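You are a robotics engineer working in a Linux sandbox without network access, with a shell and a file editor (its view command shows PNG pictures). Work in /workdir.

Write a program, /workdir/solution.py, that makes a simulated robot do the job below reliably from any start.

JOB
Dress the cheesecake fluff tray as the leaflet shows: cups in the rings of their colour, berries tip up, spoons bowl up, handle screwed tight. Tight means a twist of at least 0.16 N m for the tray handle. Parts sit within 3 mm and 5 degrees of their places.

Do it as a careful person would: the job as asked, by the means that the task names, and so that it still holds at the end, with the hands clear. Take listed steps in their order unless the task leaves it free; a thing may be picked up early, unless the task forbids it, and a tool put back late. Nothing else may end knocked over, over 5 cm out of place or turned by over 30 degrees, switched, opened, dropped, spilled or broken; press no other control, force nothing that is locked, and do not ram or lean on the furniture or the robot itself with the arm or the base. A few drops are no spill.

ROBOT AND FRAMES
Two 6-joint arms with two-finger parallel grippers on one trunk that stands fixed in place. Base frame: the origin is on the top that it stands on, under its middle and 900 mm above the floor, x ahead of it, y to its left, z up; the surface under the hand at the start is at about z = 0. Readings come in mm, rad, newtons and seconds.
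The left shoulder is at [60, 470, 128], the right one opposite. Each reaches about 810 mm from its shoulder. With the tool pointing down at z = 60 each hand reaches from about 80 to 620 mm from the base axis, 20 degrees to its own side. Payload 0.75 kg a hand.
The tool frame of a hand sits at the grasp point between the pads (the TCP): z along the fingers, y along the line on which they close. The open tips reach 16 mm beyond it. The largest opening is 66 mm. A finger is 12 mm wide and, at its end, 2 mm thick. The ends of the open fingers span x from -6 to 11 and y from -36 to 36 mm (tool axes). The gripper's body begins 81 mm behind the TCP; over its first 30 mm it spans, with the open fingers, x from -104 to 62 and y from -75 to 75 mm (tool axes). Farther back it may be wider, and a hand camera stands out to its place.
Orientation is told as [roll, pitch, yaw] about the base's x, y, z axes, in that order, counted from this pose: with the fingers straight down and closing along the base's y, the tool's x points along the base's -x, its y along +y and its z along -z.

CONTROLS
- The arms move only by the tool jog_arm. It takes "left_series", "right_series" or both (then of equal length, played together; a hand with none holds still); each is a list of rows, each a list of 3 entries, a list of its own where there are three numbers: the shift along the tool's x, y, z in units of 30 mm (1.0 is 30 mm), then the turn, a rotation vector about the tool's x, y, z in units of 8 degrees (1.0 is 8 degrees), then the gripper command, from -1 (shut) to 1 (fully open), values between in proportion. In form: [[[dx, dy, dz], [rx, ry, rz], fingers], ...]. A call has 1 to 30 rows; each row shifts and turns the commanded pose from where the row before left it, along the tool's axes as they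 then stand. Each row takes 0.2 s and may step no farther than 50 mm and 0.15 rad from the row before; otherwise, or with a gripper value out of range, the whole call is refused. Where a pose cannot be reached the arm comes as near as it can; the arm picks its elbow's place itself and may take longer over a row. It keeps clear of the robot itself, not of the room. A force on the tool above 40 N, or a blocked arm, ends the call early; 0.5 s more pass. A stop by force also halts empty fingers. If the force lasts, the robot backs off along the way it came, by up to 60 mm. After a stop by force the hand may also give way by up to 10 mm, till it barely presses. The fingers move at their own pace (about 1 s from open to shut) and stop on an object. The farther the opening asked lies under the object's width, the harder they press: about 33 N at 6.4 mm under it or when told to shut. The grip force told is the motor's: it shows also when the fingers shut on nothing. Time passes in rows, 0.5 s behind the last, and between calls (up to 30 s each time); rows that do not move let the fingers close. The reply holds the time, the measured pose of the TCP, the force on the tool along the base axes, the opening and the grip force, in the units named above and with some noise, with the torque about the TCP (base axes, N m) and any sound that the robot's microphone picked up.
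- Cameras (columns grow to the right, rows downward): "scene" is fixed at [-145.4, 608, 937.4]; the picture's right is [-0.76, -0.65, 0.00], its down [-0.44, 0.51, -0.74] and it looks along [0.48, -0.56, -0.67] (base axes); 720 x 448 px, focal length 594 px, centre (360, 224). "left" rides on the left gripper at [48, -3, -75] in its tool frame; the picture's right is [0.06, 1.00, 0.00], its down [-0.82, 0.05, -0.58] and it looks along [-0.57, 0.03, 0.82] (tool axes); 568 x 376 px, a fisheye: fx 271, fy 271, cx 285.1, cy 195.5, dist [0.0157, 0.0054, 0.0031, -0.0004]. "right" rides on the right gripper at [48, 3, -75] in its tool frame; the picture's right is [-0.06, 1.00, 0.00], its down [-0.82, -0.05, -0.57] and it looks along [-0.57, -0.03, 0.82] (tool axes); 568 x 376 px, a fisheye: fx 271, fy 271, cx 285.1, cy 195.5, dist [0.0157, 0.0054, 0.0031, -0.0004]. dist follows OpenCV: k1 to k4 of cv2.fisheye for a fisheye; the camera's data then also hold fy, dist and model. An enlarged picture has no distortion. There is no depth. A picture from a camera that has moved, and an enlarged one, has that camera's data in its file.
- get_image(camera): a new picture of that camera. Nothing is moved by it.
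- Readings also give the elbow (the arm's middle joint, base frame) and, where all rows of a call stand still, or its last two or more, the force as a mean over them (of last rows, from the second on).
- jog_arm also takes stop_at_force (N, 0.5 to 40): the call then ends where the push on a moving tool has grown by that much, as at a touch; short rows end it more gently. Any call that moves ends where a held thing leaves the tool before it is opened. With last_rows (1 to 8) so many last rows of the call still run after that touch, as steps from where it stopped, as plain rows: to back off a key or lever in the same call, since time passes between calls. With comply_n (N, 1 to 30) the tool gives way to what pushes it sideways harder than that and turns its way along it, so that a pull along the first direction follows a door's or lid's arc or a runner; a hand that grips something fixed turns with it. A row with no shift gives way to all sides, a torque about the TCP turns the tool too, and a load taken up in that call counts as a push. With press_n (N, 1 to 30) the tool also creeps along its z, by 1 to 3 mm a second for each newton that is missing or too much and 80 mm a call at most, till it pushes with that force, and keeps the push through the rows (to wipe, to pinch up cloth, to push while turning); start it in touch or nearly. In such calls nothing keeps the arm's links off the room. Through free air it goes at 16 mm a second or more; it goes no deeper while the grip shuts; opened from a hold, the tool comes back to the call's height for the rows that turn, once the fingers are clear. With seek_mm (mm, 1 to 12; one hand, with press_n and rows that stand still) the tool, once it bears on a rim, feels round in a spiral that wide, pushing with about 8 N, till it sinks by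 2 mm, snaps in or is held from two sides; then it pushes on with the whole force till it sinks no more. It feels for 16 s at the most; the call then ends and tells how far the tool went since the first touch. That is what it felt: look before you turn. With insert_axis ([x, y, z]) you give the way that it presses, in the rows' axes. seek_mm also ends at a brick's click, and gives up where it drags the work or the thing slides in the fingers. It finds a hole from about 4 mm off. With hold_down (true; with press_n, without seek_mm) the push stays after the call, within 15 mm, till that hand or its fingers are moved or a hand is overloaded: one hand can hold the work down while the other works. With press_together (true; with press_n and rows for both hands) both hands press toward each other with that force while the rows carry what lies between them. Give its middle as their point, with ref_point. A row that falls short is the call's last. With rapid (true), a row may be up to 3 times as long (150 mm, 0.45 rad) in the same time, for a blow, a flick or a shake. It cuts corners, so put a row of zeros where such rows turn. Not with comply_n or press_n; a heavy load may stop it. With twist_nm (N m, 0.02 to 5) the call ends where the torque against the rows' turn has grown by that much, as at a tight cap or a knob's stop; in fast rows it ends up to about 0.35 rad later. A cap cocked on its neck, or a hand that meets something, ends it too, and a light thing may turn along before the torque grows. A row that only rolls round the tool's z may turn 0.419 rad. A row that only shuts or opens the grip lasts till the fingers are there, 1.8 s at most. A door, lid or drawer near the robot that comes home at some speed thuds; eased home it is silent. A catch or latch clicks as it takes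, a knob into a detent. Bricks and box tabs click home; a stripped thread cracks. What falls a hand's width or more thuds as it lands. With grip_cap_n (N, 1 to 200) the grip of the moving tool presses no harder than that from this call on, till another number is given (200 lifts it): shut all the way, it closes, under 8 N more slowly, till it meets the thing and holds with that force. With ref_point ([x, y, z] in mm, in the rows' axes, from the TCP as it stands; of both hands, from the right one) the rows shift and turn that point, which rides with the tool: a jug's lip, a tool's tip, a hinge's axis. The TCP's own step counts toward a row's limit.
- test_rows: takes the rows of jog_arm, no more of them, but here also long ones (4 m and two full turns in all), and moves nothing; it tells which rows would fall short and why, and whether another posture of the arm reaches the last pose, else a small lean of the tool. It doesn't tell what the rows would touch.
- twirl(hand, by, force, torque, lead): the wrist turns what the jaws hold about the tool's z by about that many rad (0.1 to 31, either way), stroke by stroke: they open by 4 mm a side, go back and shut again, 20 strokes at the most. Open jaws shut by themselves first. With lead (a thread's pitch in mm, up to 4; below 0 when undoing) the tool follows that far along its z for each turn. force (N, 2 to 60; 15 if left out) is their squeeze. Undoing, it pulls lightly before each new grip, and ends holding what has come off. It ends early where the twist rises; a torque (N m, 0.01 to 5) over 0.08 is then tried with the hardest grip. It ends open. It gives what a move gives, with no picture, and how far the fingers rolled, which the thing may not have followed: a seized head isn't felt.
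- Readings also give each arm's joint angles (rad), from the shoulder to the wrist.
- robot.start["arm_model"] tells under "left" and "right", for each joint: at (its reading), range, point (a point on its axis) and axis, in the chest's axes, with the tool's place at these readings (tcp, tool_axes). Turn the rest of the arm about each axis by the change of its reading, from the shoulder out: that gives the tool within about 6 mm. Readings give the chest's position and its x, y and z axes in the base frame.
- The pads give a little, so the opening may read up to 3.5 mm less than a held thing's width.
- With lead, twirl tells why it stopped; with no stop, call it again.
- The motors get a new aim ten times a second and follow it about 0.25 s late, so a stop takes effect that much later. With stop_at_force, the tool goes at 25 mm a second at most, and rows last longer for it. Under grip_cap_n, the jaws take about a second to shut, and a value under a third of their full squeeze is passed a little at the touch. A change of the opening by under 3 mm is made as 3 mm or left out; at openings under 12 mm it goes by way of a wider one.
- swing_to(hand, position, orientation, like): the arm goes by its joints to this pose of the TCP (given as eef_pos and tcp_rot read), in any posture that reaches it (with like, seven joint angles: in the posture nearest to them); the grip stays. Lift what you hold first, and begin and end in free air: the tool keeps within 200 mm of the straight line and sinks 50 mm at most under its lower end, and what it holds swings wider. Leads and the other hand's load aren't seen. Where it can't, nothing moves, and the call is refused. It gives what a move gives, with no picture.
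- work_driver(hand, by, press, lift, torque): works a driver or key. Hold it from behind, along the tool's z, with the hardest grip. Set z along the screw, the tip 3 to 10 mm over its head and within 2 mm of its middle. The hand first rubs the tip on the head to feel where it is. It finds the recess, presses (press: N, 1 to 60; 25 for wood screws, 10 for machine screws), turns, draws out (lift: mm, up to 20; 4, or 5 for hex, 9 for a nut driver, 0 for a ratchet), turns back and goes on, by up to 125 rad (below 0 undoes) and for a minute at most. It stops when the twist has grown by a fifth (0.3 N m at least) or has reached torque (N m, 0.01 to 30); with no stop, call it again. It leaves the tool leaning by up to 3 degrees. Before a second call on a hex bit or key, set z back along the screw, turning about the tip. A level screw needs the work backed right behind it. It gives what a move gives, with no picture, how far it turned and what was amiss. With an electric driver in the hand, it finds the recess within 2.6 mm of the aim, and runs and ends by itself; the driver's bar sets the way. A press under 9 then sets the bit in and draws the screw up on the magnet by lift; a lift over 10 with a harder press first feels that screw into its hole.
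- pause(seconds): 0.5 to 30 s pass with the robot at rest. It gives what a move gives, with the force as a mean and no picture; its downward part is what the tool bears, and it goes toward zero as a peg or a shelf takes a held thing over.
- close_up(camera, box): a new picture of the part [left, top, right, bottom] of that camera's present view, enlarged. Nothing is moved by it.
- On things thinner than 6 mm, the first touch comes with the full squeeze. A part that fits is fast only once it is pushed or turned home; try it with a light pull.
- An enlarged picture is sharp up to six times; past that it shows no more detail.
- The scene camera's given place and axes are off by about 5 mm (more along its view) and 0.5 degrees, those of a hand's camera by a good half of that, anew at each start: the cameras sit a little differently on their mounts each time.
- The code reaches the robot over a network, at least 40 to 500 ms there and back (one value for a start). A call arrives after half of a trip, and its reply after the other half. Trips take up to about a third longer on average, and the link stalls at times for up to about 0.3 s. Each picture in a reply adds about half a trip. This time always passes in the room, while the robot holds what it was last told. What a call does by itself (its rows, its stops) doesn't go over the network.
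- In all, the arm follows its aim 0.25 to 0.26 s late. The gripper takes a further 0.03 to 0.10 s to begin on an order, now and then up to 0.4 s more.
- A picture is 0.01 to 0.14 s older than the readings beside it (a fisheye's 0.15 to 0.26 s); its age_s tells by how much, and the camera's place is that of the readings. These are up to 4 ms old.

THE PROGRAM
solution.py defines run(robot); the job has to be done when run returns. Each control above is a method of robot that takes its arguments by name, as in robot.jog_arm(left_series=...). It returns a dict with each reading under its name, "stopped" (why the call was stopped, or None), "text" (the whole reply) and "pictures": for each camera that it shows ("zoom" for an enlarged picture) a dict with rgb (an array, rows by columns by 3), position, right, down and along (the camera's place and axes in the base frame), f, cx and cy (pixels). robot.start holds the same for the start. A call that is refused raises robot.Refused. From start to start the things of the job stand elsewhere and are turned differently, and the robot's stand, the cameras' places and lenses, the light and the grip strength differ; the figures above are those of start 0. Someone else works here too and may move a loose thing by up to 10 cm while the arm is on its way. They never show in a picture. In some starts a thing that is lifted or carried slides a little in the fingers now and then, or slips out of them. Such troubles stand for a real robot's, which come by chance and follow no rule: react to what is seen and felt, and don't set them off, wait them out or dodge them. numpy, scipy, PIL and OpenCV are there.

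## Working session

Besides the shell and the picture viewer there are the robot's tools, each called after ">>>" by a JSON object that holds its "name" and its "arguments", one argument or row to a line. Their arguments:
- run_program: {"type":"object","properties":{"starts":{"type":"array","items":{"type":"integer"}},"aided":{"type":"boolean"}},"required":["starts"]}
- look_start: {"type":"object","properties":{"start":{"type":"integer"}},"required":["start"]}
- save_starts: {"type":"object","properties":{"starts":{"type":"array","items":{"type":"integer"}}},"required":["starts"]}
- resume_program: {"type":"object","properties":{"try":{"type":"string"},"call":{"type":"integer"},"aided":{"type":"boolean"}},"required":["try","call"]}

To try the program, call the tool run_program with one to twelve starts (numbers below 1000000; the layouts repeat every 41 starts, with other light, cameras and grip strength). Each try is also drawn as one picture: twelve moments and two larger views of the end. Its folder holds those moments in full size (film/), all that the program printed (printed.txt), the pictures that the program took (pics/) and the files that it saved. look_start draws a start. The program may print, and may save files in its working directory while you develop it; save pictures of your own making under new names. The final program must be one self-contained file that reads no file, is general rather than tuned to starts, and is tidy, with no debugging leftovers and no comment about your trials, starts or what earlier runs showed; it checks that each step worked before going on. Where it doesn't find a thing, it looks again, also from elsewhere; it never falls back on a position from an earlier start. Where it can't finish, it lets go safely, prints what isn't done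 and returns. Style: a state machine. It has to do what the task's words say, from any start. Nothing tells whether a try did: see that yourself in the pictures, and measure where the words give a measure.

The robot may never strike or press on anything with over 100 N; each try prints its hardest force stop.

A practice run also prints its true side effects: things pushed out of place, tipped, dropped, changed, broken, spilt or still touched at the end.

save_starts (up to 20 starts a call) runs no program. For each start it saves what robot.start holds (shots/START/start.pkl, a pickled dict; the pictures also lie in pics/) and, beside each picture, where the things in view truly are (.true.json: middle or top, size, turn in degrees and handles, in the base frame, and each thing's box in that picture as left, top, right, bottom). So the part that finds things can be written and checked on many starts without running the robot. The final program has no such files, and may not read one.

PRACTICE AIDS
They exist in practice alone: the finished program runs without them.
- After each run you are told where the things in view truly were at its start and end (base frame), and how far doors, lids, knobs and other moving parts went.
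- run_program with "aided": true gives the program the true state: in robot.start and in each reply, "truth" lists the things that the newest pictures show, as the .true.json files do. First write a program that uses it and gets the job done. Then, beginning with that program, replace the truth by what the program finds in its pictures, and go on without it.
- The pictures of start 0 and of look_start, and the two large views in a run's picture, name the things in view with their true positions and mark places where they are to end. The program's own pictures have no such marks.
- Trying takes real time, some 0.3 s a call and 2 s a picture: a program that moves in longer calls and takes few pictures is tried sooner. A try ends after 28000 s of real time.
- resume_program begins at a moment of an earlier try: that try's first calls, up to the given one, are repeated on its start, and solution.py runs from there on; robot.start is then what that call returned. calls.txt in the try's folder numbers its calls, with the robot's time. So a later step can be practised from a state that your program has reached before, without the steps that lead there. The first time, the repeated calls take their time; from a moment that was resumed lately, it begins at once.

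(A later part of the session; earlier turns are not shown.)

```bash
cd /workdir && cat src/30_arm.py src/40_tray.py
```

```text
# ---------------------------------------------------------------- the arms

PINCH = np.array([3.7, 0.0, 13.0])     # where the fingertips bear on a thing, tool frame
FULL_OPENING = 65.9
WRIST_TO_TCP = 200.0
LEAST_WRIST_BEND = 0.33                # a straighter wrist cannot follow its rows


class Chain:
    """An arm as its motors see it, and the errors by which the real arm differs from that."""

    # joint zeros, base shift and turn, camera shift and turn, bending under the hand's weight
    EXPECTED = np.r_[0.02, 0.01, 0.015, 0.05, 0.04, 0.04, 15, 15, 8, 0.008, 0.008, 0.1,
                     2.5, 2.5, 2.5, 0.005, 0.005, 0.005, 1e-6, 0.002, 0.003, 0.006, 0.006, 1e-6]

    def __init__(self, start, side):
        model = start["arm_model"][side]
        self.driven = [i for i, axis in enumerate(model["axis"]) if np.any(axis)]
        chest = np.array(start[side + "_eef_pos"]) - model["tcp"]
        self.rest = np.array(model["at"])[self.driven]
        self.limits = np.array(model["range"])[self.driven]
        self.points = np.array(model["point"])[self.driven] + chest
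        self.axes = unit(np.array(model["axis"])[self.driven])
        self.tool = frame(model["tcp"] + chest, orthonormal(model["tool_axes"]))
        self.mount = invert(read_pose(start, side)) @ camera_frame(start["pictures"][side])
        self.length = np.linalg.norm(np.diff(self.points[[1, 2, 4]], axis=0), axis=1).sum()
        self.errors = np.zeros(len(self.EXPECTED))

    def nominal(self, angles):
        """Tool pose, Jacobian and joint places for these joint angles."""
        pose, axes, points = np.eye(4), np.empty((6, 3)), np.empty((6, 3))
        for i in range(6):
            axes[i], points[i] = pose[:3, :3] @ self.axes[i], apply(pose, self.points[i])
            turn = rot(self.axes[i] * (angles[i] - self.rest[i]))
            pose = pose @ frame(self.points[i] - turn @ self.points[i], turn)
        pose = pose @ self.tool
        return pose, np.vstack([np.cross(axes, pose[:3, 3] - points).T, axes.T]), points

    def weight_torques(self, angles):
        pose, jacobian, _ = self.nominal(angles)
        return -0.01 * (lever(-125 * pose[:3, 2]) @ jacobian)[2]

    def real(self, angles):
        """As nominal, for the arm with its errors."""
        bent = angles + self.errors[:6] + self.errors[18:] * self.weight_torques(angles)
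        pose, jacobian, points = self.nominal(bent)
        base = nudge(frame(self.points[1]), self.errors[6:12]) @ frame(-self.points[1])
        return base @ pose, np.kron(np.eye(2), base[:3, :3]) @ jacobian, apply(base, points)

    @property
    def shoulder(self):
        return self.points[1] + self.errors[6:9]

    def strain(self, pose):
        """How far the arm has to stretch for a tool pose; 1 is as far as it can."""
        return np.linalg.norm(apply(pose, [0, 0, -WRIST_TO_TCP]) - self.shoulder) / (self.length - 6)

    def real_mount(self):
        return nudge(self.mount, self.errors[12:18])

    def solve(self, target, angles, model):
        """The joint angles near these at which the model has the target pose, or None."""
        for _ in range(40):
            pose, jacobian, _ = model(angles)
            step = np.linalg.solve(jacobian, difference(target, pose))
            largest = np.abs(step).max()
            angles = angles + step * min(1.0, 0.25 / (largest + 1e-12))
            if largest < 2e-4:
                return angles
        return None

    def calibrate(self, sightings, fingers):
        """Fits the errors to camera poses seen at known joint angles and to the camera's pose on the tool.

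        Gives how far each sighting lies from the fit, in its own standard deviations.
        """
        trust = np.ones(len(sightings))
        for _ in range(6):
            normal = np.diag(1 / self.EXPECTED ** 2)
            pull = -normal @ self.errors
            misfits = []
            for (angles, seen, information), share in zip(sightings, trust):
                tool, jacobian, _ = self.real(angles)
                camera = tool @ self.real_mount()
                joints = lever(camera[:3, 3] - tool[:3, 3]) @ jacobian
                effect = np.hstack([joints, lever(camera[:3, 3] - self.shoulder), np.kron(np.eye(2), tool[:3, :3]),
                                    joints * self.weight_torques(angles)])
                misfit = difference(seen, camera)
                misfits.append(np.sqrt(misfit @ information @ misfit / 6))
                normal = normal + share * effect.T @ information @ effect
                pull = pull + share * effect.T @ information @ misfit
            if fingers is not None:
                normal[12:18, 12:18] += fingers[1]
                pull[12:18] += fingers[1] @ difference(fingers[0], self.real_mount())
            self.errors = self.errors + np.linalg.solve(normal, pull)
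            misfits = np.array(misfits)
            trust = 1 / (1 + (misfits / max(3.0, 2 * np.median(misfits))) ** 2)
        return misfits


def read_pose(reply, side):
    rotation = Rotation.from_euler("xyz", reply[side + "_tcp_rot"]).as_matrix() @ HAND_DOWN
    return frame(reply[side + "_eef_pos"], rotation)


class Friction:
    """How far each joint trails its command, learnt from the moves made.

    The state holds, six values each: the offset of the commanded pose, the dead bands, their
    growth with the load, the sag under the load, and a part that drifts as the joints turn.
    """

    OFFSET = np.r_[4.0, 4.0, 4.0, 0.01, 0.01, 0.01]

    def __init__(self, chain):
        self.chain, self.origin = chain, chain.tool[:3, 3]
        self.state = np.r_[np.zeros(6), 0.0027, 0.005, 0.009, 0.003, 0.004, 0.003, 0, 0.003, 0, 0, 0, 0,
                           0, -0.005, -0.003, 0, 0, 0, np.zeros(6)]
        self.doubt = np.diag(np.r_[self.OFFSET, 0.3 * self.state[6:12], 0, 0.001, 0, 0, 0, 0,
                                   0, 0.003, 0.002, 0.003, 0.003, 0, np.full(6, 0.002)] ** 2)

    def _terms(self, angles, side):
        pose, jacobian, _ = self.chain.nominal(angles)
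        load = self.chain.weight_torques(angles)
        return np.hstack([np.linalg.solve(jacobian, lever(pose[:3, 3] - self.origin)), np.diag(side),
                          np.diag(side * np.abs(load)), np.diag(load), np.eye(6)])

    def lag(self, angles, side):
        return self._terms(angles, side) @ self.state

    def side(self, angles, lag):
        """Where in its dead band each joint lies, from -1 to 1."""
        middle = self.lag(angles, np.zeros(6))
        return np.clip((lag - middle) / (self.lag(angles, np.ones(6)) - middle), -1, 1)

    def forget_offset(self, origin):
        self.origin = origin
        self.state[:6] = self.doubt[:6] = self.doubt[:, :6] = 0
        self.doubt[:6, :6] = np.diag(self.OFFSET ** 2)

    def learn(self, angles, lag, side, travel):
        keep = np.r_[np.ones(24), np.full(6, np.exp(-0.02 - 3 * np.abs(travel).max()))]
        self.state *= keep
        self.doubt = self.doubt * np.outer(keep, keep) + np.diag(1 - keep ** 2) * 0.003 ** 2
        for row, seen, way, far in zip(self._terms(angles, side), lag, side, travel):
            if abs(way) > 0.99 and abs(far) > 0.0015:
                surprise = seen - row @ self.state
                noise = 0.0025 ** 2 + 0.15 * surprise ** 2
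                gain = self.doubt @ row / (row @ self.doubt @ row + noise)
                self.state += gain * surprise
                self.doubt -= np.outer(gain, row @ self.doubt)
        self.state[6:18] = np.maximum(self.state[6:18], np.r_[np.full(6, 0.001), np.zeros(6)])


class Arm:
    """Moves one hand to real poses and takes its pictures."""

    def __init__(self, robot, side):
        self.robot, self.side = robot, side
        self.chain = Chain(robot.start, side)
        self.friction = Friction(self.chain)
        self.lens = View(robot.start["pictures"][side], np.eye(4))
        self.sign = 1 if side == "left" else -1
        self.grip = 1.0
        self.angles = self.chain.rest
        self.read(robot.start)
        self.command = self.angles.copy()

    def read(self, reply):
        self.reply = reply
        rough = np.array(reply[self.side + "_joint angles"])[self.chain.driven]
        self._locate(read_pose(reply, self.side), rough)
        self.opening = reply[self.side + "_width"]

    def _locate(self, pose, rough):
        exact = self.chain.solve(pose, rough, self.chain.nominal)
        self.angles = exact if exact is not None and np.abs(exact - rough).max() < 0.05 else rough

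    @property
    def pose(self):
        return self.chain.real(self.angles)[0]

    def _view(self, picture):
        self._locate(camera_frame(picture) @ invert(self.chain.mount), self.angles)
        view = View(picture, None)
        view.angles, view.opening = self.angles, self.opening
        return self.posed(view)

    def posed(self, view):
        """A view of this arm's with the poses of its hand and camera as the arm's model now has them."""
        view.hand = self.chain.real(view.angles)[0]
        view.pose = view.hand @ self.chain.real_mount()
        return view

    def look(self):
        return self._view(self.robot.get_image(camera=self.side)["pictures"][self.side])

    def look_at(self, points, margin=12):
        """An enlarged picture of what lies round these points."""
        self.lens.pose = self.pose @ self.chain.real_mount()
        pixels = self.lens.project(np.atleast_2d(points))
        half = np.clip(np.ptp(pixels, axis=0).max() / 2 + margin, 45, self.lens.size.min() / 2 - 1)
        middle = np.clip((pixels.min(0) + pixels.max(0)) / 2, half, self.lens.size - half)
        box = [int(v) for v in np.r_[middle - half, middle + half]]
        return self._view(self.robot.close_up(camera=self.side, box=box)["pictures"]["zoom"])

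    def trace(self, poses, stride=25.0, angles=None):
        """Joint angles along straight lines through the poses, easing off at the end; None if out of reach."""
        angles = self.angles if angles is None else angles
        here, path = self.chain.real(angles)[0], []
        for goal in poses:
            change = difference(goal, here)
            length = max(np.linalg.norm(change[:3]), 250 * np.linalg.norm(change[3:]), 1e-6)
            marks = list(np.linspace(0, 1, int(np.ceil(length / stride)) + 1)[1:])
            if goal is poses[-1] and length / len(marks) > 6:
                marks.insert(-1, 1 - 0.3 / len(marks))
            for mark in marks:
                angles = self.chain.solve(nudge(here, change * mark), angles, self.chain.real)
                if angles is None or not self.within_limits(angles):
                    return None
                path.append(angles)
            here = goal
        return path

    def within_limits(self, angles):
        low, high = self.chain.limits.T
        points = self.chain.nominal(angles)[2]
        bend = np.cross(points[2] - points[1], points[4] - points[2]) @ np.cross(UP, points[4] - points[1])
        stretch = np.linalg.norm(points[4] - points[1])
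        return (np.all((angles > low + 0.04) & (angles < high - 0.04)) and angles[4] > LEAST_WRIST_BEND
                and bend > 0 and stretch < self.chain.length - 3)

    def reach(self, *poses):
        """Joint angles at each of these poses when the arm comes from its usual posture; None if out of reach."""
        if any(self.chain.strain(pose) > 0.99 for pose in poses):
            return None
        angles, postures = self.chain.rest.copy(), []
        angles[0] = bearing(apply(poses[0], [0, 0, -WRIST_TO_TCP]) - self.chain.shoulder)
        angles[5] = 0.0
        for pose in poses:
            path = self.trace([pose], 70.0, angles)
            if path is None:
                return None
            angles = path[-1]
            postures.append(angles)
        return postures

    def _rows(self, commands):
        """Rows for jog_arm, and the joint command that each ends at."""
        rows, ends, last = [], [], self.command
        for command in commands:
            here = self.chain.nominal(last)[0]
            change = difference(self.chain.nominal(command)[0], here)
            parts = int(max(np.linalg.norm(change[:3]) / 45, np.linalg.norm(change[3:]) / 0.135)) + 1
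            for part in range(1, parts + 1):
                ends.append(last + (command - last) * part / parts)
                there = self.chain.nominal(ends[-1])[0]
                step = invert(here) @ there
                rows.append([(step[:3, 3] / 30).tolist(), (np.degrees(rotvec(step[:3, :3])) / 8).tolist(), self.grip])
                here = there
            last = command
        return rows, ends

    def _jog(self, rows, **options):
        self.read(self.robot.jog_arm(**{self.side + "_series": rows}, **options))
        if self.reply["stopped"] or "out of reach" in self.reply["text"]:
            self.command = self.angles.copy()
            self.friction.forget_offset(self.pose[:3, 3])
            raise Trouble("the %s arm was %s" % (self.side, self.reply["stopped"] or "short of its aim"))

    def move(self, *poses, stride=25.0, free=True):
        """Moves through the poses with each joint's lag added; free tells that nothing is touched on the way."""
        path = self.trace(poses, stride)
        if path is None:
            raise Trouble("the %s arm cannot reach a pose it needs" % self.side)
        previous = turned = self.angles
        side = self.friction.side(previous, self.command - previous)
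        commands = []
        for angles in path:
            step = angles - previous
            turned = np.where(step * side < 0, previous, turned)
            side = np.clip(side + step / 0.0006, -1, 1)
            commands.append(angles + self.friction.lag(angles, side))
            previous = angles
        rows, ends = self._rows(commands + commands[-1:])
        for first in range(0, len(rows), 30):
            self._jog(rows[first:first + 30])
            self.command = ends[min(first + 30, len(rows)) - 1]
        if free:
            self.friction.learn(self.angles, self.command - self.angles, side, previous - turned)

    def miss(self, target, point=PINCH):
        """How far a point of the tool frame lies from where the target pose would put it."""
        return apply(self.pose, point) - apply(target, point)

    def aimed(self, target, point=PINCH):
        """The pose that puts a point of the tool frame where the target does, and leaves a slight lean as it is."""
        turn = difference(self.pose, target)[3:]
        rotation = rot(turn * min(1.0, 0.012 / (np.linalg.norm(turn) + 1e-9))) @ target[:3, :3]
        return frame(apply(target, point) - rotation @ point, rotation)

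    def settle(self, target, point=PINCH, within=(0.7, 0.7, 1.5), tries=6, free=True):
        """Corrects in small steps till the point of the tool frame is where the target pose puts it."""
        for attempt in range(tries):
            if np.linalg.norm(self.miss(target, point) / within) < 1 + 0.12 * attempt:
                break
            self.move(self.aimed(target, point), free=free)

    def set_opening(self, opening, force=200):
        self.grip = float(np.clip(2 * opening / FULL_OPENING - 1, -1, 1))
        self._jog([[[0, 0, 0], [0, 0, 0], self.grip]] * 3, grip_cap_n=force)

    def twist(self):
        """The torque that resists a clockwise turn of the hand about its fingers."""
        return float(-np.array(self.reply[self.side + "_wrist_torque"]) @ self.pose[:3, 2])


# ---------------------------------------------------------------- the tray and the fingers in a picture

BOARD = 64.0                # height of the board that everything stands on
DECK = BOARD + 18.0         # the tray's upper face
TRAY_RADIUS, RING_RADIUS = 120.0, 29.0
WELLS = 80.0 * around(6)    # tray frame: origin on the deck, x through a vanilla ring
SLEEVES = 104.0 * around(12)[1::2]


def tray_outline():
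    """Points of the rings' outer edges and of the deck's rim, with the way to the blue side."""
    spokes, rim = around(48), around(144)
    points = np.vstack([well + RING_RADIUS * spokes for well in WELLS] + [TRAY_RADIUS * rim])
    return points, np.vstack([spokes] * 6 + [-rim]), np.arange(len(points)) >= 6 * len(spokes)


def spot_tray(view):
    """The tray's rough pose from a plan view of the picture, or None."""
    cell, half = 3.0, 150
    ticks = np.arange(-half, half + 1) * cell
    middle = view.hit(view.centre, DECK)
    middle = view.eye + unit(middle - view.eye) * [1, 1, 0] * min(np.linalg.norm(middle - view.eye), 1500) * 0.8
    grid = np.stack(np.meshgrid(ticks + middle[0], ticks + middle[1], [DECK], indexing="ij"), -1)[:, :, 0]
    pixels = view.project(grid)
    plan = view.colours(pixels)
    lit = view.contains(pixels) & (plan.mean(-1) > 55)
    blue = lit & (warmth(plan) < -0.06) & (warmth(plan) > -0.75)
    evidence = (blue * 1.0 - (lit & (warmth(plan) > 0))).astype(np.float32)
    offsets = np.stack(np.meshgrid(ticks[half - 45:half + 46], ticks[half - 45:half + 46], indexing="ij"), -1)
    best = (0.0, None)
    for angle in np.radians(np.arange(0, 60, 5)):
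        wells = WELLS @ rot(UP * angle).T
        ring = np.linalg.norm(offsets[:, :, None] - wells[:, :2], axis=-1).min(-1) < RING_RADIUS
        pattern = np.where(ring, -1.2, np.where(np.linalg.norm(offsets, axis=-1) < TRAY_RADIUS, 1.0, -0.4))
        match = cv2.matchTemplate(evidence, pattern.astype(np.float32), cv2.TM_CCORR) / np.abs(pattern).sum()
        i, j = np.unravel_index(match.argmax(), match.shape)
        if match[i, j] > best[0]:
            best = (match[i, j], frame(grid[i + 45, j + 45], rot(UP * angle)))
    return best[1] if best[0] > 0.33 else None


def turned_like(pose, tray):
    """A pose of the tray, turned by sixths to lie as nearly as it can like another."""
    return spun(pose, np.round(wrap(bearing(tray[:3, 0]) - bearing(pose[:3, 0])) * 3 / np.pi) * np.pi / 3)


def fit_tray(view, pose):
    """Fits the tray's edges in a picture. Gives its pose, the information on that and the share found."""
    points, blue_side, is_rim = tray_outline()
    for reach in (12, 8, 4, 2, 2):
        world, outward = apply(pose, points), blue_side @ pose[:3, :3].T
        lines = Profiles(view, world, np.cross(outward, UP), outward, reach)
        pixels, strength, warm, blue = lines.best(-lines.slope(warmth(lines.rgb)))
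        expected = lines.in_view & ~(is_rim & (np.sum((world - view.eye) * outward, 1) > 0))
        found = (expected & (strength > 0.12) & (warmth(blue) < warmth(warm) - 0.15) & (warmth(blue) < 0.03)
                 & (blue.mean(1) > 45) & (warm.mean(1) > 40))
        if found.sum() < 20:
            return pose, np.zeros((6, 6)), 0.0
        pose, misfit, information = align(view, pose, world[found], pixels[found], lines.normal[found],
                                          max(0.5, reach / 5), [15, 15, 15, 0.1, 0.1, 0.1])
    return pose, information, np.sum(np.abs(misfit) < 0.8) / expected.sum()


def finger_outline(opening):
    """The edges of the fingertips that the hand's camera sees: points, tangents and outward ways, tool frame."""
    parts = []
    for side in (-1, 1):
        y = side * opening / 2
        for corner, tangent, outward, steps in (
                ([-0.83, y, 15.3], [-0.363, side * 0.102, -1], [0, -side, 0], np.linspace(2, 30, 24)),
                ([-0.83, y, 15.3], [1, 0, 0], [0, -side, 0], np.linspace(2, 8, 6)),
                ([9.23, y + side * 1.65, 15.3], [0.19, side * 0.467, -1], [1, 0, 0.3], np.linspace(2, 22, 24))):
            parts += [(np.array(corner) + step * np.array(tangent), tangent, outward) for step in steps]
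    return [np.array(column, float) for column in zip(*parts)]


def fit_fingers(views, mount):
    """The camera's pose on the tool and the information on it, from pictures with the fingers open."""
    points, tangents, outward = finger_outline(views[0].opening)
    blend = copy(views[0])
    blend.pose, blend.rgb = mount, np.mean([view.rgb for view in views], 0)
    hand = frame(mount[:3, 3])
    local = points - mount[:3, 3]
    for reach in (18, 8, 3, 2):
        world = apply(hand, local)
        lines = Profiles(blend, world, tangents, outward, reach)
        pixels, strength, _, _ = lines.best(lines.slope(np.log(lines.rgb.mean(-1) + 25)))
        found = strength > 0.1
        hand, misfit, information = align(blend, hand, world[found], pixels[found], lines.normal[found],
                                          max(0.5, reach / 5), [4, 4, 4, 0.007, 0.007, 0.007])
    if np.sum(np.abs(misfit) < 0.8) < 0.7 * len(points):
        return None
    return frame(mount[:3, 3]) @ invert(hand) @ mount, loosen(information, 0.15, 0.002)


def loosen(information, shift, turn):
    """The information left when an error of this size is added to a pose."""
    extra = np.diag([shift] * 3 + [turn] * 3) ** 2
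    return np.linalg.solve(np.eye(6) + information @ extra, information)


def sighting(view, tray, seen, information):
    """Where the camera stood, given that the tray stands at one pose and was seen at another."""
    correction = tray @ invert(seen)
    camera = correction @ view.pose
    to_tray = np.kron(np.eye(2), correction[:3, :3].T) @ lever(tray[:3, 3] - camera[:3, 3])
    return view.angles, camera, to_tray.T @ loosen(information, 0.12, 0.0007) @ to_tray
```

```bash
cd /workdir && cat src/45_shapes.py src/47_scan.py
```

```text
# ---------------------------------------------------------------- things and their outlines

class Shape:
    """A solid lofted about z from (radius, height) levels, with its foot at the origin.

    rings are circles (radius, height) that show as lines, and glass is a clear shape round it.
    With thickness, the half thickness along x at each level, the sections are flat bars.
    """

    def __init__(self, levels, rings=(), thickness=None, glass=None, red=False, facets=36):
        radii, heights = np.array(levels, float).T
        run = np.r_[0, np.cumsum(np.hypot(np.diff(radii), np.diff(heights)))]
        marks = np.unique(np.concatenate([np.linspace(a, b, int((b - a) / 3) + 2) for a, b in zip(run, run[1:])]))
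        self.radii, self.heights = np.interp(marks, run, radii), np.interp(marks, run, heights)
        self.radius, self.height, self.red, self.flat = radii.max(), heights.max(), red, thickness is not None
        self.glass, self.roughness = glass, 0.9 if red else 0.25
        if self.flat:
            widths = np.c_[np.interp(marks, run, thickness), self.radii, 0 * marks]
            sections = widths[:, None] * [[1, 1, 0], [-1, 1, 0], [-1, -1, 0], [1, -1, 0]]
        else:
            sections = self.radii[:, None, None] * around(facets)
        self.mesh = sections + self.heights[:, None, None] * UP
        beside = np.roll(self.mesh, -1, 1)
        normals = unit(np.cross(beside[:-1] - self.mesh[1:], beside[1:] - self.mesh[:-1]))
        caps = np.broadcast_to(UP, normals[:1].shape)
        self.normals = np.concatenate([-caps, normals, caps])
        self.rings = np.reshape([radius * around(facets) + height * UP for radius, height in rings], (-1, facets, 3))

    def edges(self, eye):
        """Middles, spans and outward ways of the edges that show from an eye in the shape's frame."""
        mesh, normals = self.mesh, self.normals
        front = np.sum(normals * (eye - np.concatenate([mesh[:1], mesh])), -1) > 0
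        level = front[:-1] != front[1:]
        upright = (front != np.roll(front, 1, 1))[1:-1]
        starts = np.vstack([mesh[level], mesh[:-1][upright], self.rings.reshape(-1, 3)])
        ends = np.vstack([np.roll(mesh, -1, 1)[level], mesh[1:][upright], np.roll(self.rings, -1, 1).reshape(-1, 3)])
        outward = np.vstack([(normals[:-1] + normals[1:])[level], (normals + np.roll(normals, 1, 1))[1:-1][upright],
                             self.rings.reshape(-1, 3) * [1, 1, 0]])
        own = (starts + ends) / 2, ends - starts, unit(outward)
        return [np.vstack(pair) for pair in zip(own, self.glass.edges(eye))] if self.glass else own

    def corners(self, pose):
        return apply(pose, np.vstack([part.mesh.reshape(-1, 3) for part in (self, self.glass) if part]))

    def resting(self, rotation, point):
        """The pose at which the shape, turned like this, has its middle over a point and touches down at its height."""
        pose = frame(point - rotation[:, 2] * self.height / 2, rotation)
        return shifted(pose, UP * (point[2] - self.corners(pose)[:, 2].min()))

    def holds(self, points):
        """Which points, in the shape's frame, lie inside it."""
        radius = np.interp(points[:, 2], self.heights, self.radii, 0, 0)
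        return np.hypot(points[:, 0], points[:, 1]) < radius

    def hides(self, eye, points, slack):
        """Which points lie behind the solid, grown by slack; all in the shape's frame."""
        way = points - eye
        nearest = -(way[:, :2] @ eye[:2]) / (np.sum(way[:, :2] ** 2, 1) + 1e-9)
        shares = np.c_[nearest, (self.heights - eye[2]) / (way[:, 2:] + 1e-9)]
        probes = eye + shares[..., None] * way[:, None]
        radius = np.interp(probes[..., 2], self.heights, self.radii)
        inside = (np.hypot(probes[..., 0], probes[..., 1]) < radius + slack) & (shares > 0)
        inside &= (probes[..., 2] > self.heights[0] - 0.01) & (probes[..., 2] < self.height + 0.01)
        return np.any(inside & ((1 - shares) * np.linalg.norm(way, axis=1)[:, None] > 1.0), 1)


CUP = Shape([(20.2, 0), (20.2, 14), (22.6, 19), (24.7, 26), (25.8, 32), (26.3, 38), (26.3, 62.5), (22.5, 66.6)],
            [(26.6, 62.5)], glass=Shape([(24.5, 18), (27.2, 27), (28.2, 36), (28.2, 62)]))
BERRY = Shape([(8.4, 0), (11.8, 2.6), (13.5, 8.6), (13.2, 14.6), (11.5, 21.1), (7.7, 26.6), (3.5, 30.6), (0.8, 31.9)],
              red=True)
SPOON = Shape([(3.9, 0), (3.5, 28), (2.5, 73), (6, 76), (9, 81.5), (10, 88), (9, 94.5), (6, 100), (2.2, 102.6)],
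              thickness=[1.25, 1.25, 1.25, 0.9, 0.7, 0.7, 0.7, 0.7, 0.6])
HANDLE = Shape([(9, 0), (9, 12), (5, 19), (5, 111), (10, 112), (14, 118), (15, 132), (12, 142)],
               [(9, 12), (12, 142)])
TUBE = Shape([(9, 0), (9, 26)], [(8.8, 26), (5.6, 26), (4.5, 25)], facets=24)
SLEEVE = Shape([(7.9, 0), (7.9, 28)], [(7.9, 28), (6.5, 28), (4.6, 26.5)], facets=24)
RING = Shape([(29, -0.1), (29, 0)], [(22.6, 0)], facets=48)
PLATE = Shape([(120, -10), (120, 0)], [(120, 0)], facets=144)
STUD = Shape([(11.1, 0), (11.1, 3.5), (4, 3.6), (4, 16)], [(11.1, 3.5)], facets=24)


def behind_fingers(view, points):
    """Which points the fingers of the hand that took the picture hide."""
    planes = np.array([[0, 0, 1, 16.5], [-1, 0, 0.4, 8.5], [1, 0, 0.26, 14.7],
                       [0, -1, -0.1, -0.8], [0, 1, 0.48, 10.5], [0, 0, -1, 70]])
    hidden = np.zeros(len(points), bool)
    for side in (-1, 1):
        local = apply(invert(view.hand), np.vstack([view.eye, points])) * [1, side, 1] - [0, view.opening / 2, 0]
        beyond = local @ planes[:, :3].T - planes[:, 3]
        at_eye, at_point = beyond[0], beyond[1:]
        share = at_eye / (at_eye - at_point + 1e-9)
        enter = np.where(at_eye > 0, np.where(at_point > 0, 2, share), 0).max(1)
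        hidden |= enter < np.where(at_point > 0, share, 1).min(1)
    return hidden


def in_sight(view, points):
    """The pixels of the points, and which of them the picture shows past the fingers."""
    pixels = view.project(points)
    return pixels, view.contains(pixels) & ~behind_fingers(view, points.reshape(-1, 3)).reshape(pixels.shape[:-1])


def redness(rgb):
    return np.log((rgb[..., 0] + 8) / (rgb[..., 1] + 8))


def red_mask(view):
    """How surely each pixel shows a berry; its seeds are filled in."""
    mask = np.clip((redness(cv2.GaussianBlur(view.rgb, (0, 0), 0.6)) - 0.35) / 0.6, 0, 1)
    size = 2 * int(view.focal / 100) + 1
    return cv2.morphologyEx(mask, cv2.MORPH_CLOSE, cv2.getStructuringElement(cv2.MORPH_ELLIPSE, (size, size)))


def gradients(image):
    return cv2.Sobel(image, cv2.CV_32F, 1, 0) / 8, cv2.Sobel(image, cv2.CV_32F, 0, 1) / 8


def line_field(rgb):
    """The sharp edges of a picture as vectors at twice their angle."""
    mix = np.float32([[0.33, 1.5, 0], [0.34, -1.5, 1.5], [0.33, 0, -1.5]])
    gx, gy = gradients(cv2.GaussianBlur(np.log(rgb + 20) @ mix, (0, 0), 0.9))
    power = np.sum(gx ** 2 + gy ** 2, -1)
    around_it = cv2.GaussianBlur(power, (0, 0), 2.5) + 4 * np.percentile(power, 35) + 1e-6
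    way = unit(np.stack([np.sum(gx ** 2 - gy ** 2, -1), np.sum(2 * gx * gy, -1)], -1))
    return way * np.clip(power / around_it - 0.7, 0, 1.5)[..., None]


def edge_field(view, red, blur=0):
    """A picture's line field, or with red the outward ways of its red patches."""
    if (red, blur) not in view.fields:
        if blur:
            field = cv2.GaussianBlur(edge_field(view, red), (0, 0), blur) * np.hypot(1, blur)
        elif red:
            field = -4 * np.stack(gradients(cv2.GaussianBlur(red_mask(view), (0, 0), 1.0)), -1)
        else:
            field = line_field(view.rgb)
        view.fields[red, blur] = field.astype(np.float32)
    return view.fields[red, blur]


class Outline:
    """The edges that parts (shape, pose) should show in a picture, and how they move with a twist about origin."""

    def __init__(self, view, parts, origin, others=()):
        self.view, self.red = view, parts[0][0].red
        pieces = []
        for shape, pose in parts:
            points, spans, outward = shape.edges(apply(invert(pose), view.eye))
            pieces.append((apply(pose, points), spans @ pose[:3, :3].T, outward @ pose[:3, :3].T))
        points, spans, outward = (np.vstack(column) for column in zip(*pieces))
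        pixels = view.project(points)
        spans = view.project(points + spans / 2) - view.project(points - spans / 2)
        lengths = np.linalg.norm(spans, axis=1)
        keep = view.contains(pixels)
        for shape, pose in parts:
            if not shape.flat:
                keep &= ~shape.hides(*(apply(invert(pose), p) for p in (view.eye, points)), -0.6)
        whole = np.sum(lengths[keep | ~view.contains(pixels)])
        keep &= ~behind_fingers(view, points)
        for shape, pose in others:
            if keep.any() and in_the_way(view.eye, points[keep], pose[:3, 3] + pose[:3, 2] * shape.height / 2,
                                         np.hypot(shape.radius, shape.height / 2)):
                keep &= ~shape.hides(*(apply(invert(pose), p) for p in (view.eye, points)), 0.5)
        self.points, self.pixels, self.lengths = points[keep], pixels[keep], lengths[keep]
        self.shown = self.lengths.sum() / (whole + 1e-9)
        shifts = np.stack([view.project(self.points + 0.1 * axis) - self.pixels for axis in np.eye(3)], -1) * 10
        self.motion = np.concatenate([shifts, np.cross((self.points - origin)[:, None], shifts)], -1)
        normals = unit(spans[keep, ::-1] * [1, -1])
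        self.normals = normals * np.sign(np.einsum("nk,nkj,nj->n", normals, shifts, outward[keep]) + 1e-9)[:, None]
        x, y = self.normals.T
        self.probes = self.normals if self.red else np.c_[x ** 2 - y ** 2, 2 * x * y]
        self.across = np.einsum("nk,nkj->nj", self.normals, self.motion)

    def response(self, pixels, blur=0):
        """How well the picture's edges agree with each edge of the outline, put at these pixels."""
        field = self.view.colours(pixels, edge_field(self.view, self.red, blur))
        return np.einsum("...nk,nk->...n", field, self.probes) * self.view.contains(pixels, 1)

    def merit(self, pixels, slack):
        """The mean response of the outline put at these pixels, each good to slack mm."""
        blur = max(1, round(self.view.scale(self.points.mean(0)) * slack))
        return np.clip(self.response(pixels, blur), -0.5, 1.0) @ self.lengths / self.lengths.sum()

    def nearest_edges(self, reach):
        """For each edge, how far off along its normal the picture shows one, and how strongly."""
        offsets = np.arange(-2 * reach - 1.5, 2 * reach + 1.6, 0.5)
        response = np.maximum(self.response(self.pixels + offsets[:, None, None] * self.normals), 0)
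        peak = np.clip((response * np.exp(-0.5 * (offsets / reach) ** 2)[:, None]).argmax(0), 3, len(offsets) - 4)
        window = peak + np.arange(-3, 4)[:, None]
        near = np.take_along_axis(response, window, 0) ** 2
        return np.sum(near * offsets[window], 0) / (near.sum(0) + 1e-9), np.minimum(np.sqrt(near.max(0)) / 0.5, 1)


def in_the_way(eye, points, centre, radius):
    way = points - eye
    share = np.clip(way @ (centre - eye) / np.sum(way ** 2, 1), 0, 1)
    return np.linalg.norm(eye + share[:, None] * way - centre, axis=1).min() < radius


def covariance(shift, turn, axes=np.eye(3)):
    """The covariance of a twist with these standard deviations along and about the given axes."""
    basis = np.kron(np.eye(2), axes) * np.r_[np.broadcast_to(shift, 3), np.broadcast_to(turn, 3)]
    return basis @ basis.T + 1e-10 * np.eye(6)


class Fit:
    """Where a picture shows rigid parts (shape, pose) that are expected, with some doubt, to stand about pose.

    Holds the pose found, the information on it, the share of the outline that is in view
    (shown) and the share of that which the picture bears out (score).
    """

    TRIALS = 2500

    def __init__(self, view, parts, pose, doubt, others=()):
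        self.view, self.expected, self.others = view, pose, others
        self.parts = [(shape, invert(pose) @ place) for shape, place in parts]
        self.stiffness = np.linalg.inv(doubt)
        self.pose, self.information, self.score, self.shown = pose, np.zeros((6, 6)), 0.0, 0.0
        roughness = view.scale(pose[:3, 3]) * parts[0][0].roughness
        self.grain, self.play = max(1.0, roughness), roughness if parts[0][0].red else 0.1
        outline = self.outline()
        if len(outline.points) >= 12:
            self.pose = nudge(pose, self._search(outline, doubt))
            self._refine()

    def outline(self):
        return Outline(self.view, [(shape, self.pose @ place) for shape, place in self.parts],
                       self.pose[:3, 3], self.others)

    def _search(self, outline, doubt):
        """The best of many twists, tried ever closer round the best so far on an ever sharper picture."""
        random = np.random.default_rng(0)
        weights = outline.lengths / outline.lengths.sum()
        effect = (outline.across.T * weights) @ outline.across
        blur = int(np.clip(np.sqrt(np.trace(effect @ doubt)) / 4, 1, 8))
        twists, scatter = np.zeros((1, 6)), 1.6 * doubt
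        for blur in np.maximum([blur, (blur + 1) // 2, (blur + 3) // 4, 1], int(self.grain / 2)).tolist():
            steps = random.normal(size=(self.TRIALS, 6)) @ np.linalg.cholesky(scatter).T
            twists = np.vstack([twists, twists[np.arange(self.TRIALS) % len(twists)] + steps])
            moved = (twists @ outline.motion.reshape(-1, 6).T).reshape(len(twists), -1, 2) + outline.pixels
            merit = np.minimum(outline.response(moved, blur), 1.0) @ weights
            merit = merit - 0.006 * np.sum(twists @ self.stiffness * twists, 1)
            twists = twists[np.argsort(-merit)[:40]]
            scatter = np.linalg.inv(4 * self.stiffness + effect / (0.7 * blur) ** 2)
        return twists[0]

    def _refine(self):
        """Least squares on the nearest edges, allowing the outline to be a little wider or more oval than modelled."""
        stiffness = np.diag(np.r_[np.zeros(6), np.full(3, self.play ** -2)])
        stiffness[:6, :6] = self.stiffness
        for reach in np.array([2.5, 2.0, 1.5, 1.5]) * self.grain:
            outline = self.outline()
            if len(outline.points) < 12:
                self.score = 0.0
                return
            offsets, strength = outline.nearest_edges(reach)
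            weights = strength * np.minimum(outline.lengths / 12, 1)
            x, y = outline.normals.T
            effect = np.c_[outline.across, np.ones(len(x)), x ** 2 - y ** 2, 2 * x * y]
            change, drift = np.zeros(9), np.r_[difference(self.pose, self.expected), np.zeros(3)]
            for _ in range(5):
                misfit = offsets - effect @ change
                weighted = effect.T * weights / (0.6 * self.grain ** 2 + misfit ** 2)
                normal = weighted @ effect + stiffness
                change = np.linalg.solve(normal, weighted @ offsets - stiffness @ drift)
            self.pose = nudge(self.pose, change[:6])
            self.information = np.linalg.inv(np.linalg.inv(normal)[:6, :6]) - self.stiffness
            borne_out = strength * np.exp(-0.5 * (misfit / (1.2 * self.grain)) ** 2)
            self.score, self.shown = float(borne_out @ outline.lengths / outline.lengths.sum()), outline.shown


def observe(views, parts, pose, doubt, others=(), camera=(1.3, 0.006)):
    """Weighs what several pictures show of the parts. Gives their pose, the mean score and the sum of shares shown.

    camera tells how far each picture's pose may be off, in mm and rad.
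    """
    camera_doubt = covariance(*camera)
    parts = [(shape, invert(pose) @ place) for shape, place in parts]
    borne_out = shown = 0.0
    for view in views:
        fit = Fit(view, [(shape, pose @ place) for shape, place in parts], pose, doubt + camera_doubt, others)
        borne_out, shown = borne_out + fit.score * fit.shown, shown + fit.shown
        if fit.score > 0.3 and fit.shown > 0.3:
            pose = nudge(pose, doubt @ np.linalg.solve(doubt + camera_doubt, difference(fit.pose, pose)))
            doubt = np.linalg.inv(np.linalg.inv(doubt) + loosen(fit.information, *camera))
    return pose, borne_out / max(shown, 0.6), shown


def likeliest(views, shape, poses, others, slack):
    """Of these poses of a shape, each good to slack mm, the one that the pictures bear out best."""
    def merit(pose):
        borne_out, shown = 0.0, 0.3
        for view in views:
            outline = Outline(view, [(shape, pose)], pose[:3, 3], others)
            if outline.shown > 0.2:
                borne_out += outline.shown * outline.merit(outline.pixels[None], slack)[0]
                shown += outline.shown
        return borne_out / shown

    return max(poses, key=merit)


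# ---------------------------------------------------------------- looking for things

def lattice(centre, reach, step, heights):
    """Points up to reach (in x, in y) from a centre, indexed by x, y and height."""
    xs, ys = (centre[axis] + np.arange(-far, far, step) for axis, far in enumerate(np.broadcast_to(reach, 2)))
    return np.stack(np.meshgrid(xs, ys, heights, indexing="ij"), -1)


def peaks(merit, width, count):
    """The indices of the highest summits of an array."""
    summits = np.argwhere((merit == maximum_filter(merit, width)) & (merit > 0))
    return sorted(map(tuple, summits), key=lambda index: -merit[index])[:count]


def on_side(azimuth, angle=np.pi / 2):
    """The rotation that tips a standing thing toward an azimuth."""
    return rot(UP * azimuth) @ rot([0.0, angle, 0.0])


def scan_standing(views, shapes, pose, reach, others, count=12):
    """Slides shapes level, up to reach each way from pose. Gives the poses at which they suit the pictures best."""
    step, tile = 2.5, 12
    cells = lattice([0, 0], reach, step, [0.0])[:, :, 0]
    merit = np.zeros(cells.shape[:2])
    for i, j in product(*(range(0, size, tile) for size in merit.shape)):
        block = np.s_[i:i + tile, j:j + tile]
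        middle = cells[block].mean((0, 1))
        place, shown = shifted(pose, middle), 0.3
        for view in views:
            if not view.contains(view.project(apply(place, UP * shapes[0].height / 2)), -15):
                continue
            outline = Outline(view, [(shape, place) for shape in shapes], place[:3, 3], others)
            if outline.shown > 0.25:
                moved = outline.pixels + np.einsum("nkj,abj->abnk", outline.motion[..., :3], cells[block] - middle)
                merit[block] += outline.shown * outline.merit(moved, step / 2.5)
                shown += outline.shown
        merit[block] /= shown
    return [shifted(pose, cells[index]) for index in peaks(merit, 7, count)]


def scan_lying(views, shape, centre, reach, count=6):
    """The poses at which a shape that lies at the height of centre suits plan views of the pictures best."""
    step, azimuths = 1.25, np.radians(np.arange(0, 360, 5))
    height = apply(shape.resting(on_side(0.0), centre), UP * shape.height / 2)[2]
    cells = lattice(centre, reach + shape.height / 2, step, [height])[:, :, 0]
    field, seen = 0.0, 0.5
    for view in views:
        pixels, shown = in_sight(view, cells)
        shown = cv2.erode(shown.astype(np.uint8), np.ones((5, 5)))[..., None]
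        field, seen = field + line_field(view.colours(pixels)) * shown, seen + shown
    field = cv2.GaussianBlur((field / seen).astype(np.float32), (0, 0), 1.0)
    half, merits = int(shape.height / step), []
    for azimuth in azimuths:
        pose = frame(-heading(azimuth) * shape.height / 2, on_side(azimuth))
        eye = apply(invert(pose), 2000 * UP)
        points, spans, _ = shape.edges(eye)
        shown = shape.flat | ~shape.hides(eye, points, -0.6)
        points, (x, y, _) = apply(pose, points[shown]), pose[:3, :3] @ spans[shown].T
        lengths, kernel = np.hypot(x, y) + 1e-9, np.zeros((2 * half + 1, 2 * half + 1, 2), np.float32)
        np.add.at(kernel, tuple(np.rint(points[:, :2] / step).astype(int).T + half),
                  np.c_[x ** 2 - y ** 2, -2 * x * y] / (lengths * lengths.sum())[:, None])
        merits.append(sum(cv2.filter2D(field[..., k], -1, kernel[..., k], borderType=cv2.BORDER_CONSTANT)
                          for k in range(2)))
    return [shape.resting(on_side(azimuths[k]), np.r_[cells[i, j, :2], centre[2]])
            for k, i, j in peaks(np.array(merits), (9, 13, 13), count)]


def scan_red(views, centre, reach, known, count=5):
    """Points at any height that the pictures agree lie in the thick of a berry other than the known ones."""
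    radius = 12.0
    cells = lattice(centre, reach, 4.0, np.arange(radius, DECK + 95, 4.0))
    merit, seen = 0.0, 1.0
    for view in views:
        red, covered = (red_mask(view) > 0.5).astype(np.uint8), np.zeros(view.rgb.shape[:2], np.uint8)
        for point in known:
            cv2.circle(covered, np.rint(view.project(point)).astype(int).tolist(), int(15 * view.scale(point)), 1, -1)
        pixels, shown = in_sight(view, cells)
        shown &= view.colours(pixels, covered) == 0
        depth = view.colours(pixels, cv2.distanceTransform(red * (1 - covered), cv2.DIST_L2, 3))
        depth = depth * np.linalg.norm(cells - view.eye, axis=-1) / view.focal
        merit, seen = merit + shown * np.sqrt(np.clip(1 - np.abs(depth / radius - 1), 0, 1)), seen + shown
    merit = merit / seen
    return [cells[index] for index in peaks(merit, 7, count) if merit[index] > 0.2]


def find_board(views, tray):
    """The pose of the board's middle and its half sizes, from plan views of its wood."""
    cells, votes = lattice(tray[:3, 3], (300, 520), 5.0, [BOARD])[:, :, 0], 0
    for view in views:
        pixels, shown = in_sight(view, cells)
        rgb = view.colours(pixels)
        wood = (rgb.mean(-1) > 60) & (warmth(rgb) > np.where(rgb[..., 0] > 245, 0.12, 0.28))
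        votes = votes + np.where(wood, 1, -1) * (shown & (np.linalg.norm(cells - view.eye, axis=-1) < 480))
    off_tray = np.linalg.norm((cells - tray[:3, 3])[..., :2], axis=-1)
    wood = ((votes > 0) | (off_tray < TRAY_RADIUS)).astype(np.uint8)
    for operation, size in ((cv2.MORPH_CLOSE, 5), (cv2.MORPH_OPEN, 11)):
        wood = cv2.morphologyEx(wood, operation, np.ones((size, size)))
    labels = cv2.connectedComponents(wood)[1]
    middle, size, angle = cv2.minAreaRect(cells[labels == labels.flat[off_tray.argmin()]][:, :2].astype(np.float32))
    return frame([*middle, BOARD], rot(UP * np.radians(angle))), np.array(size) / 2
```

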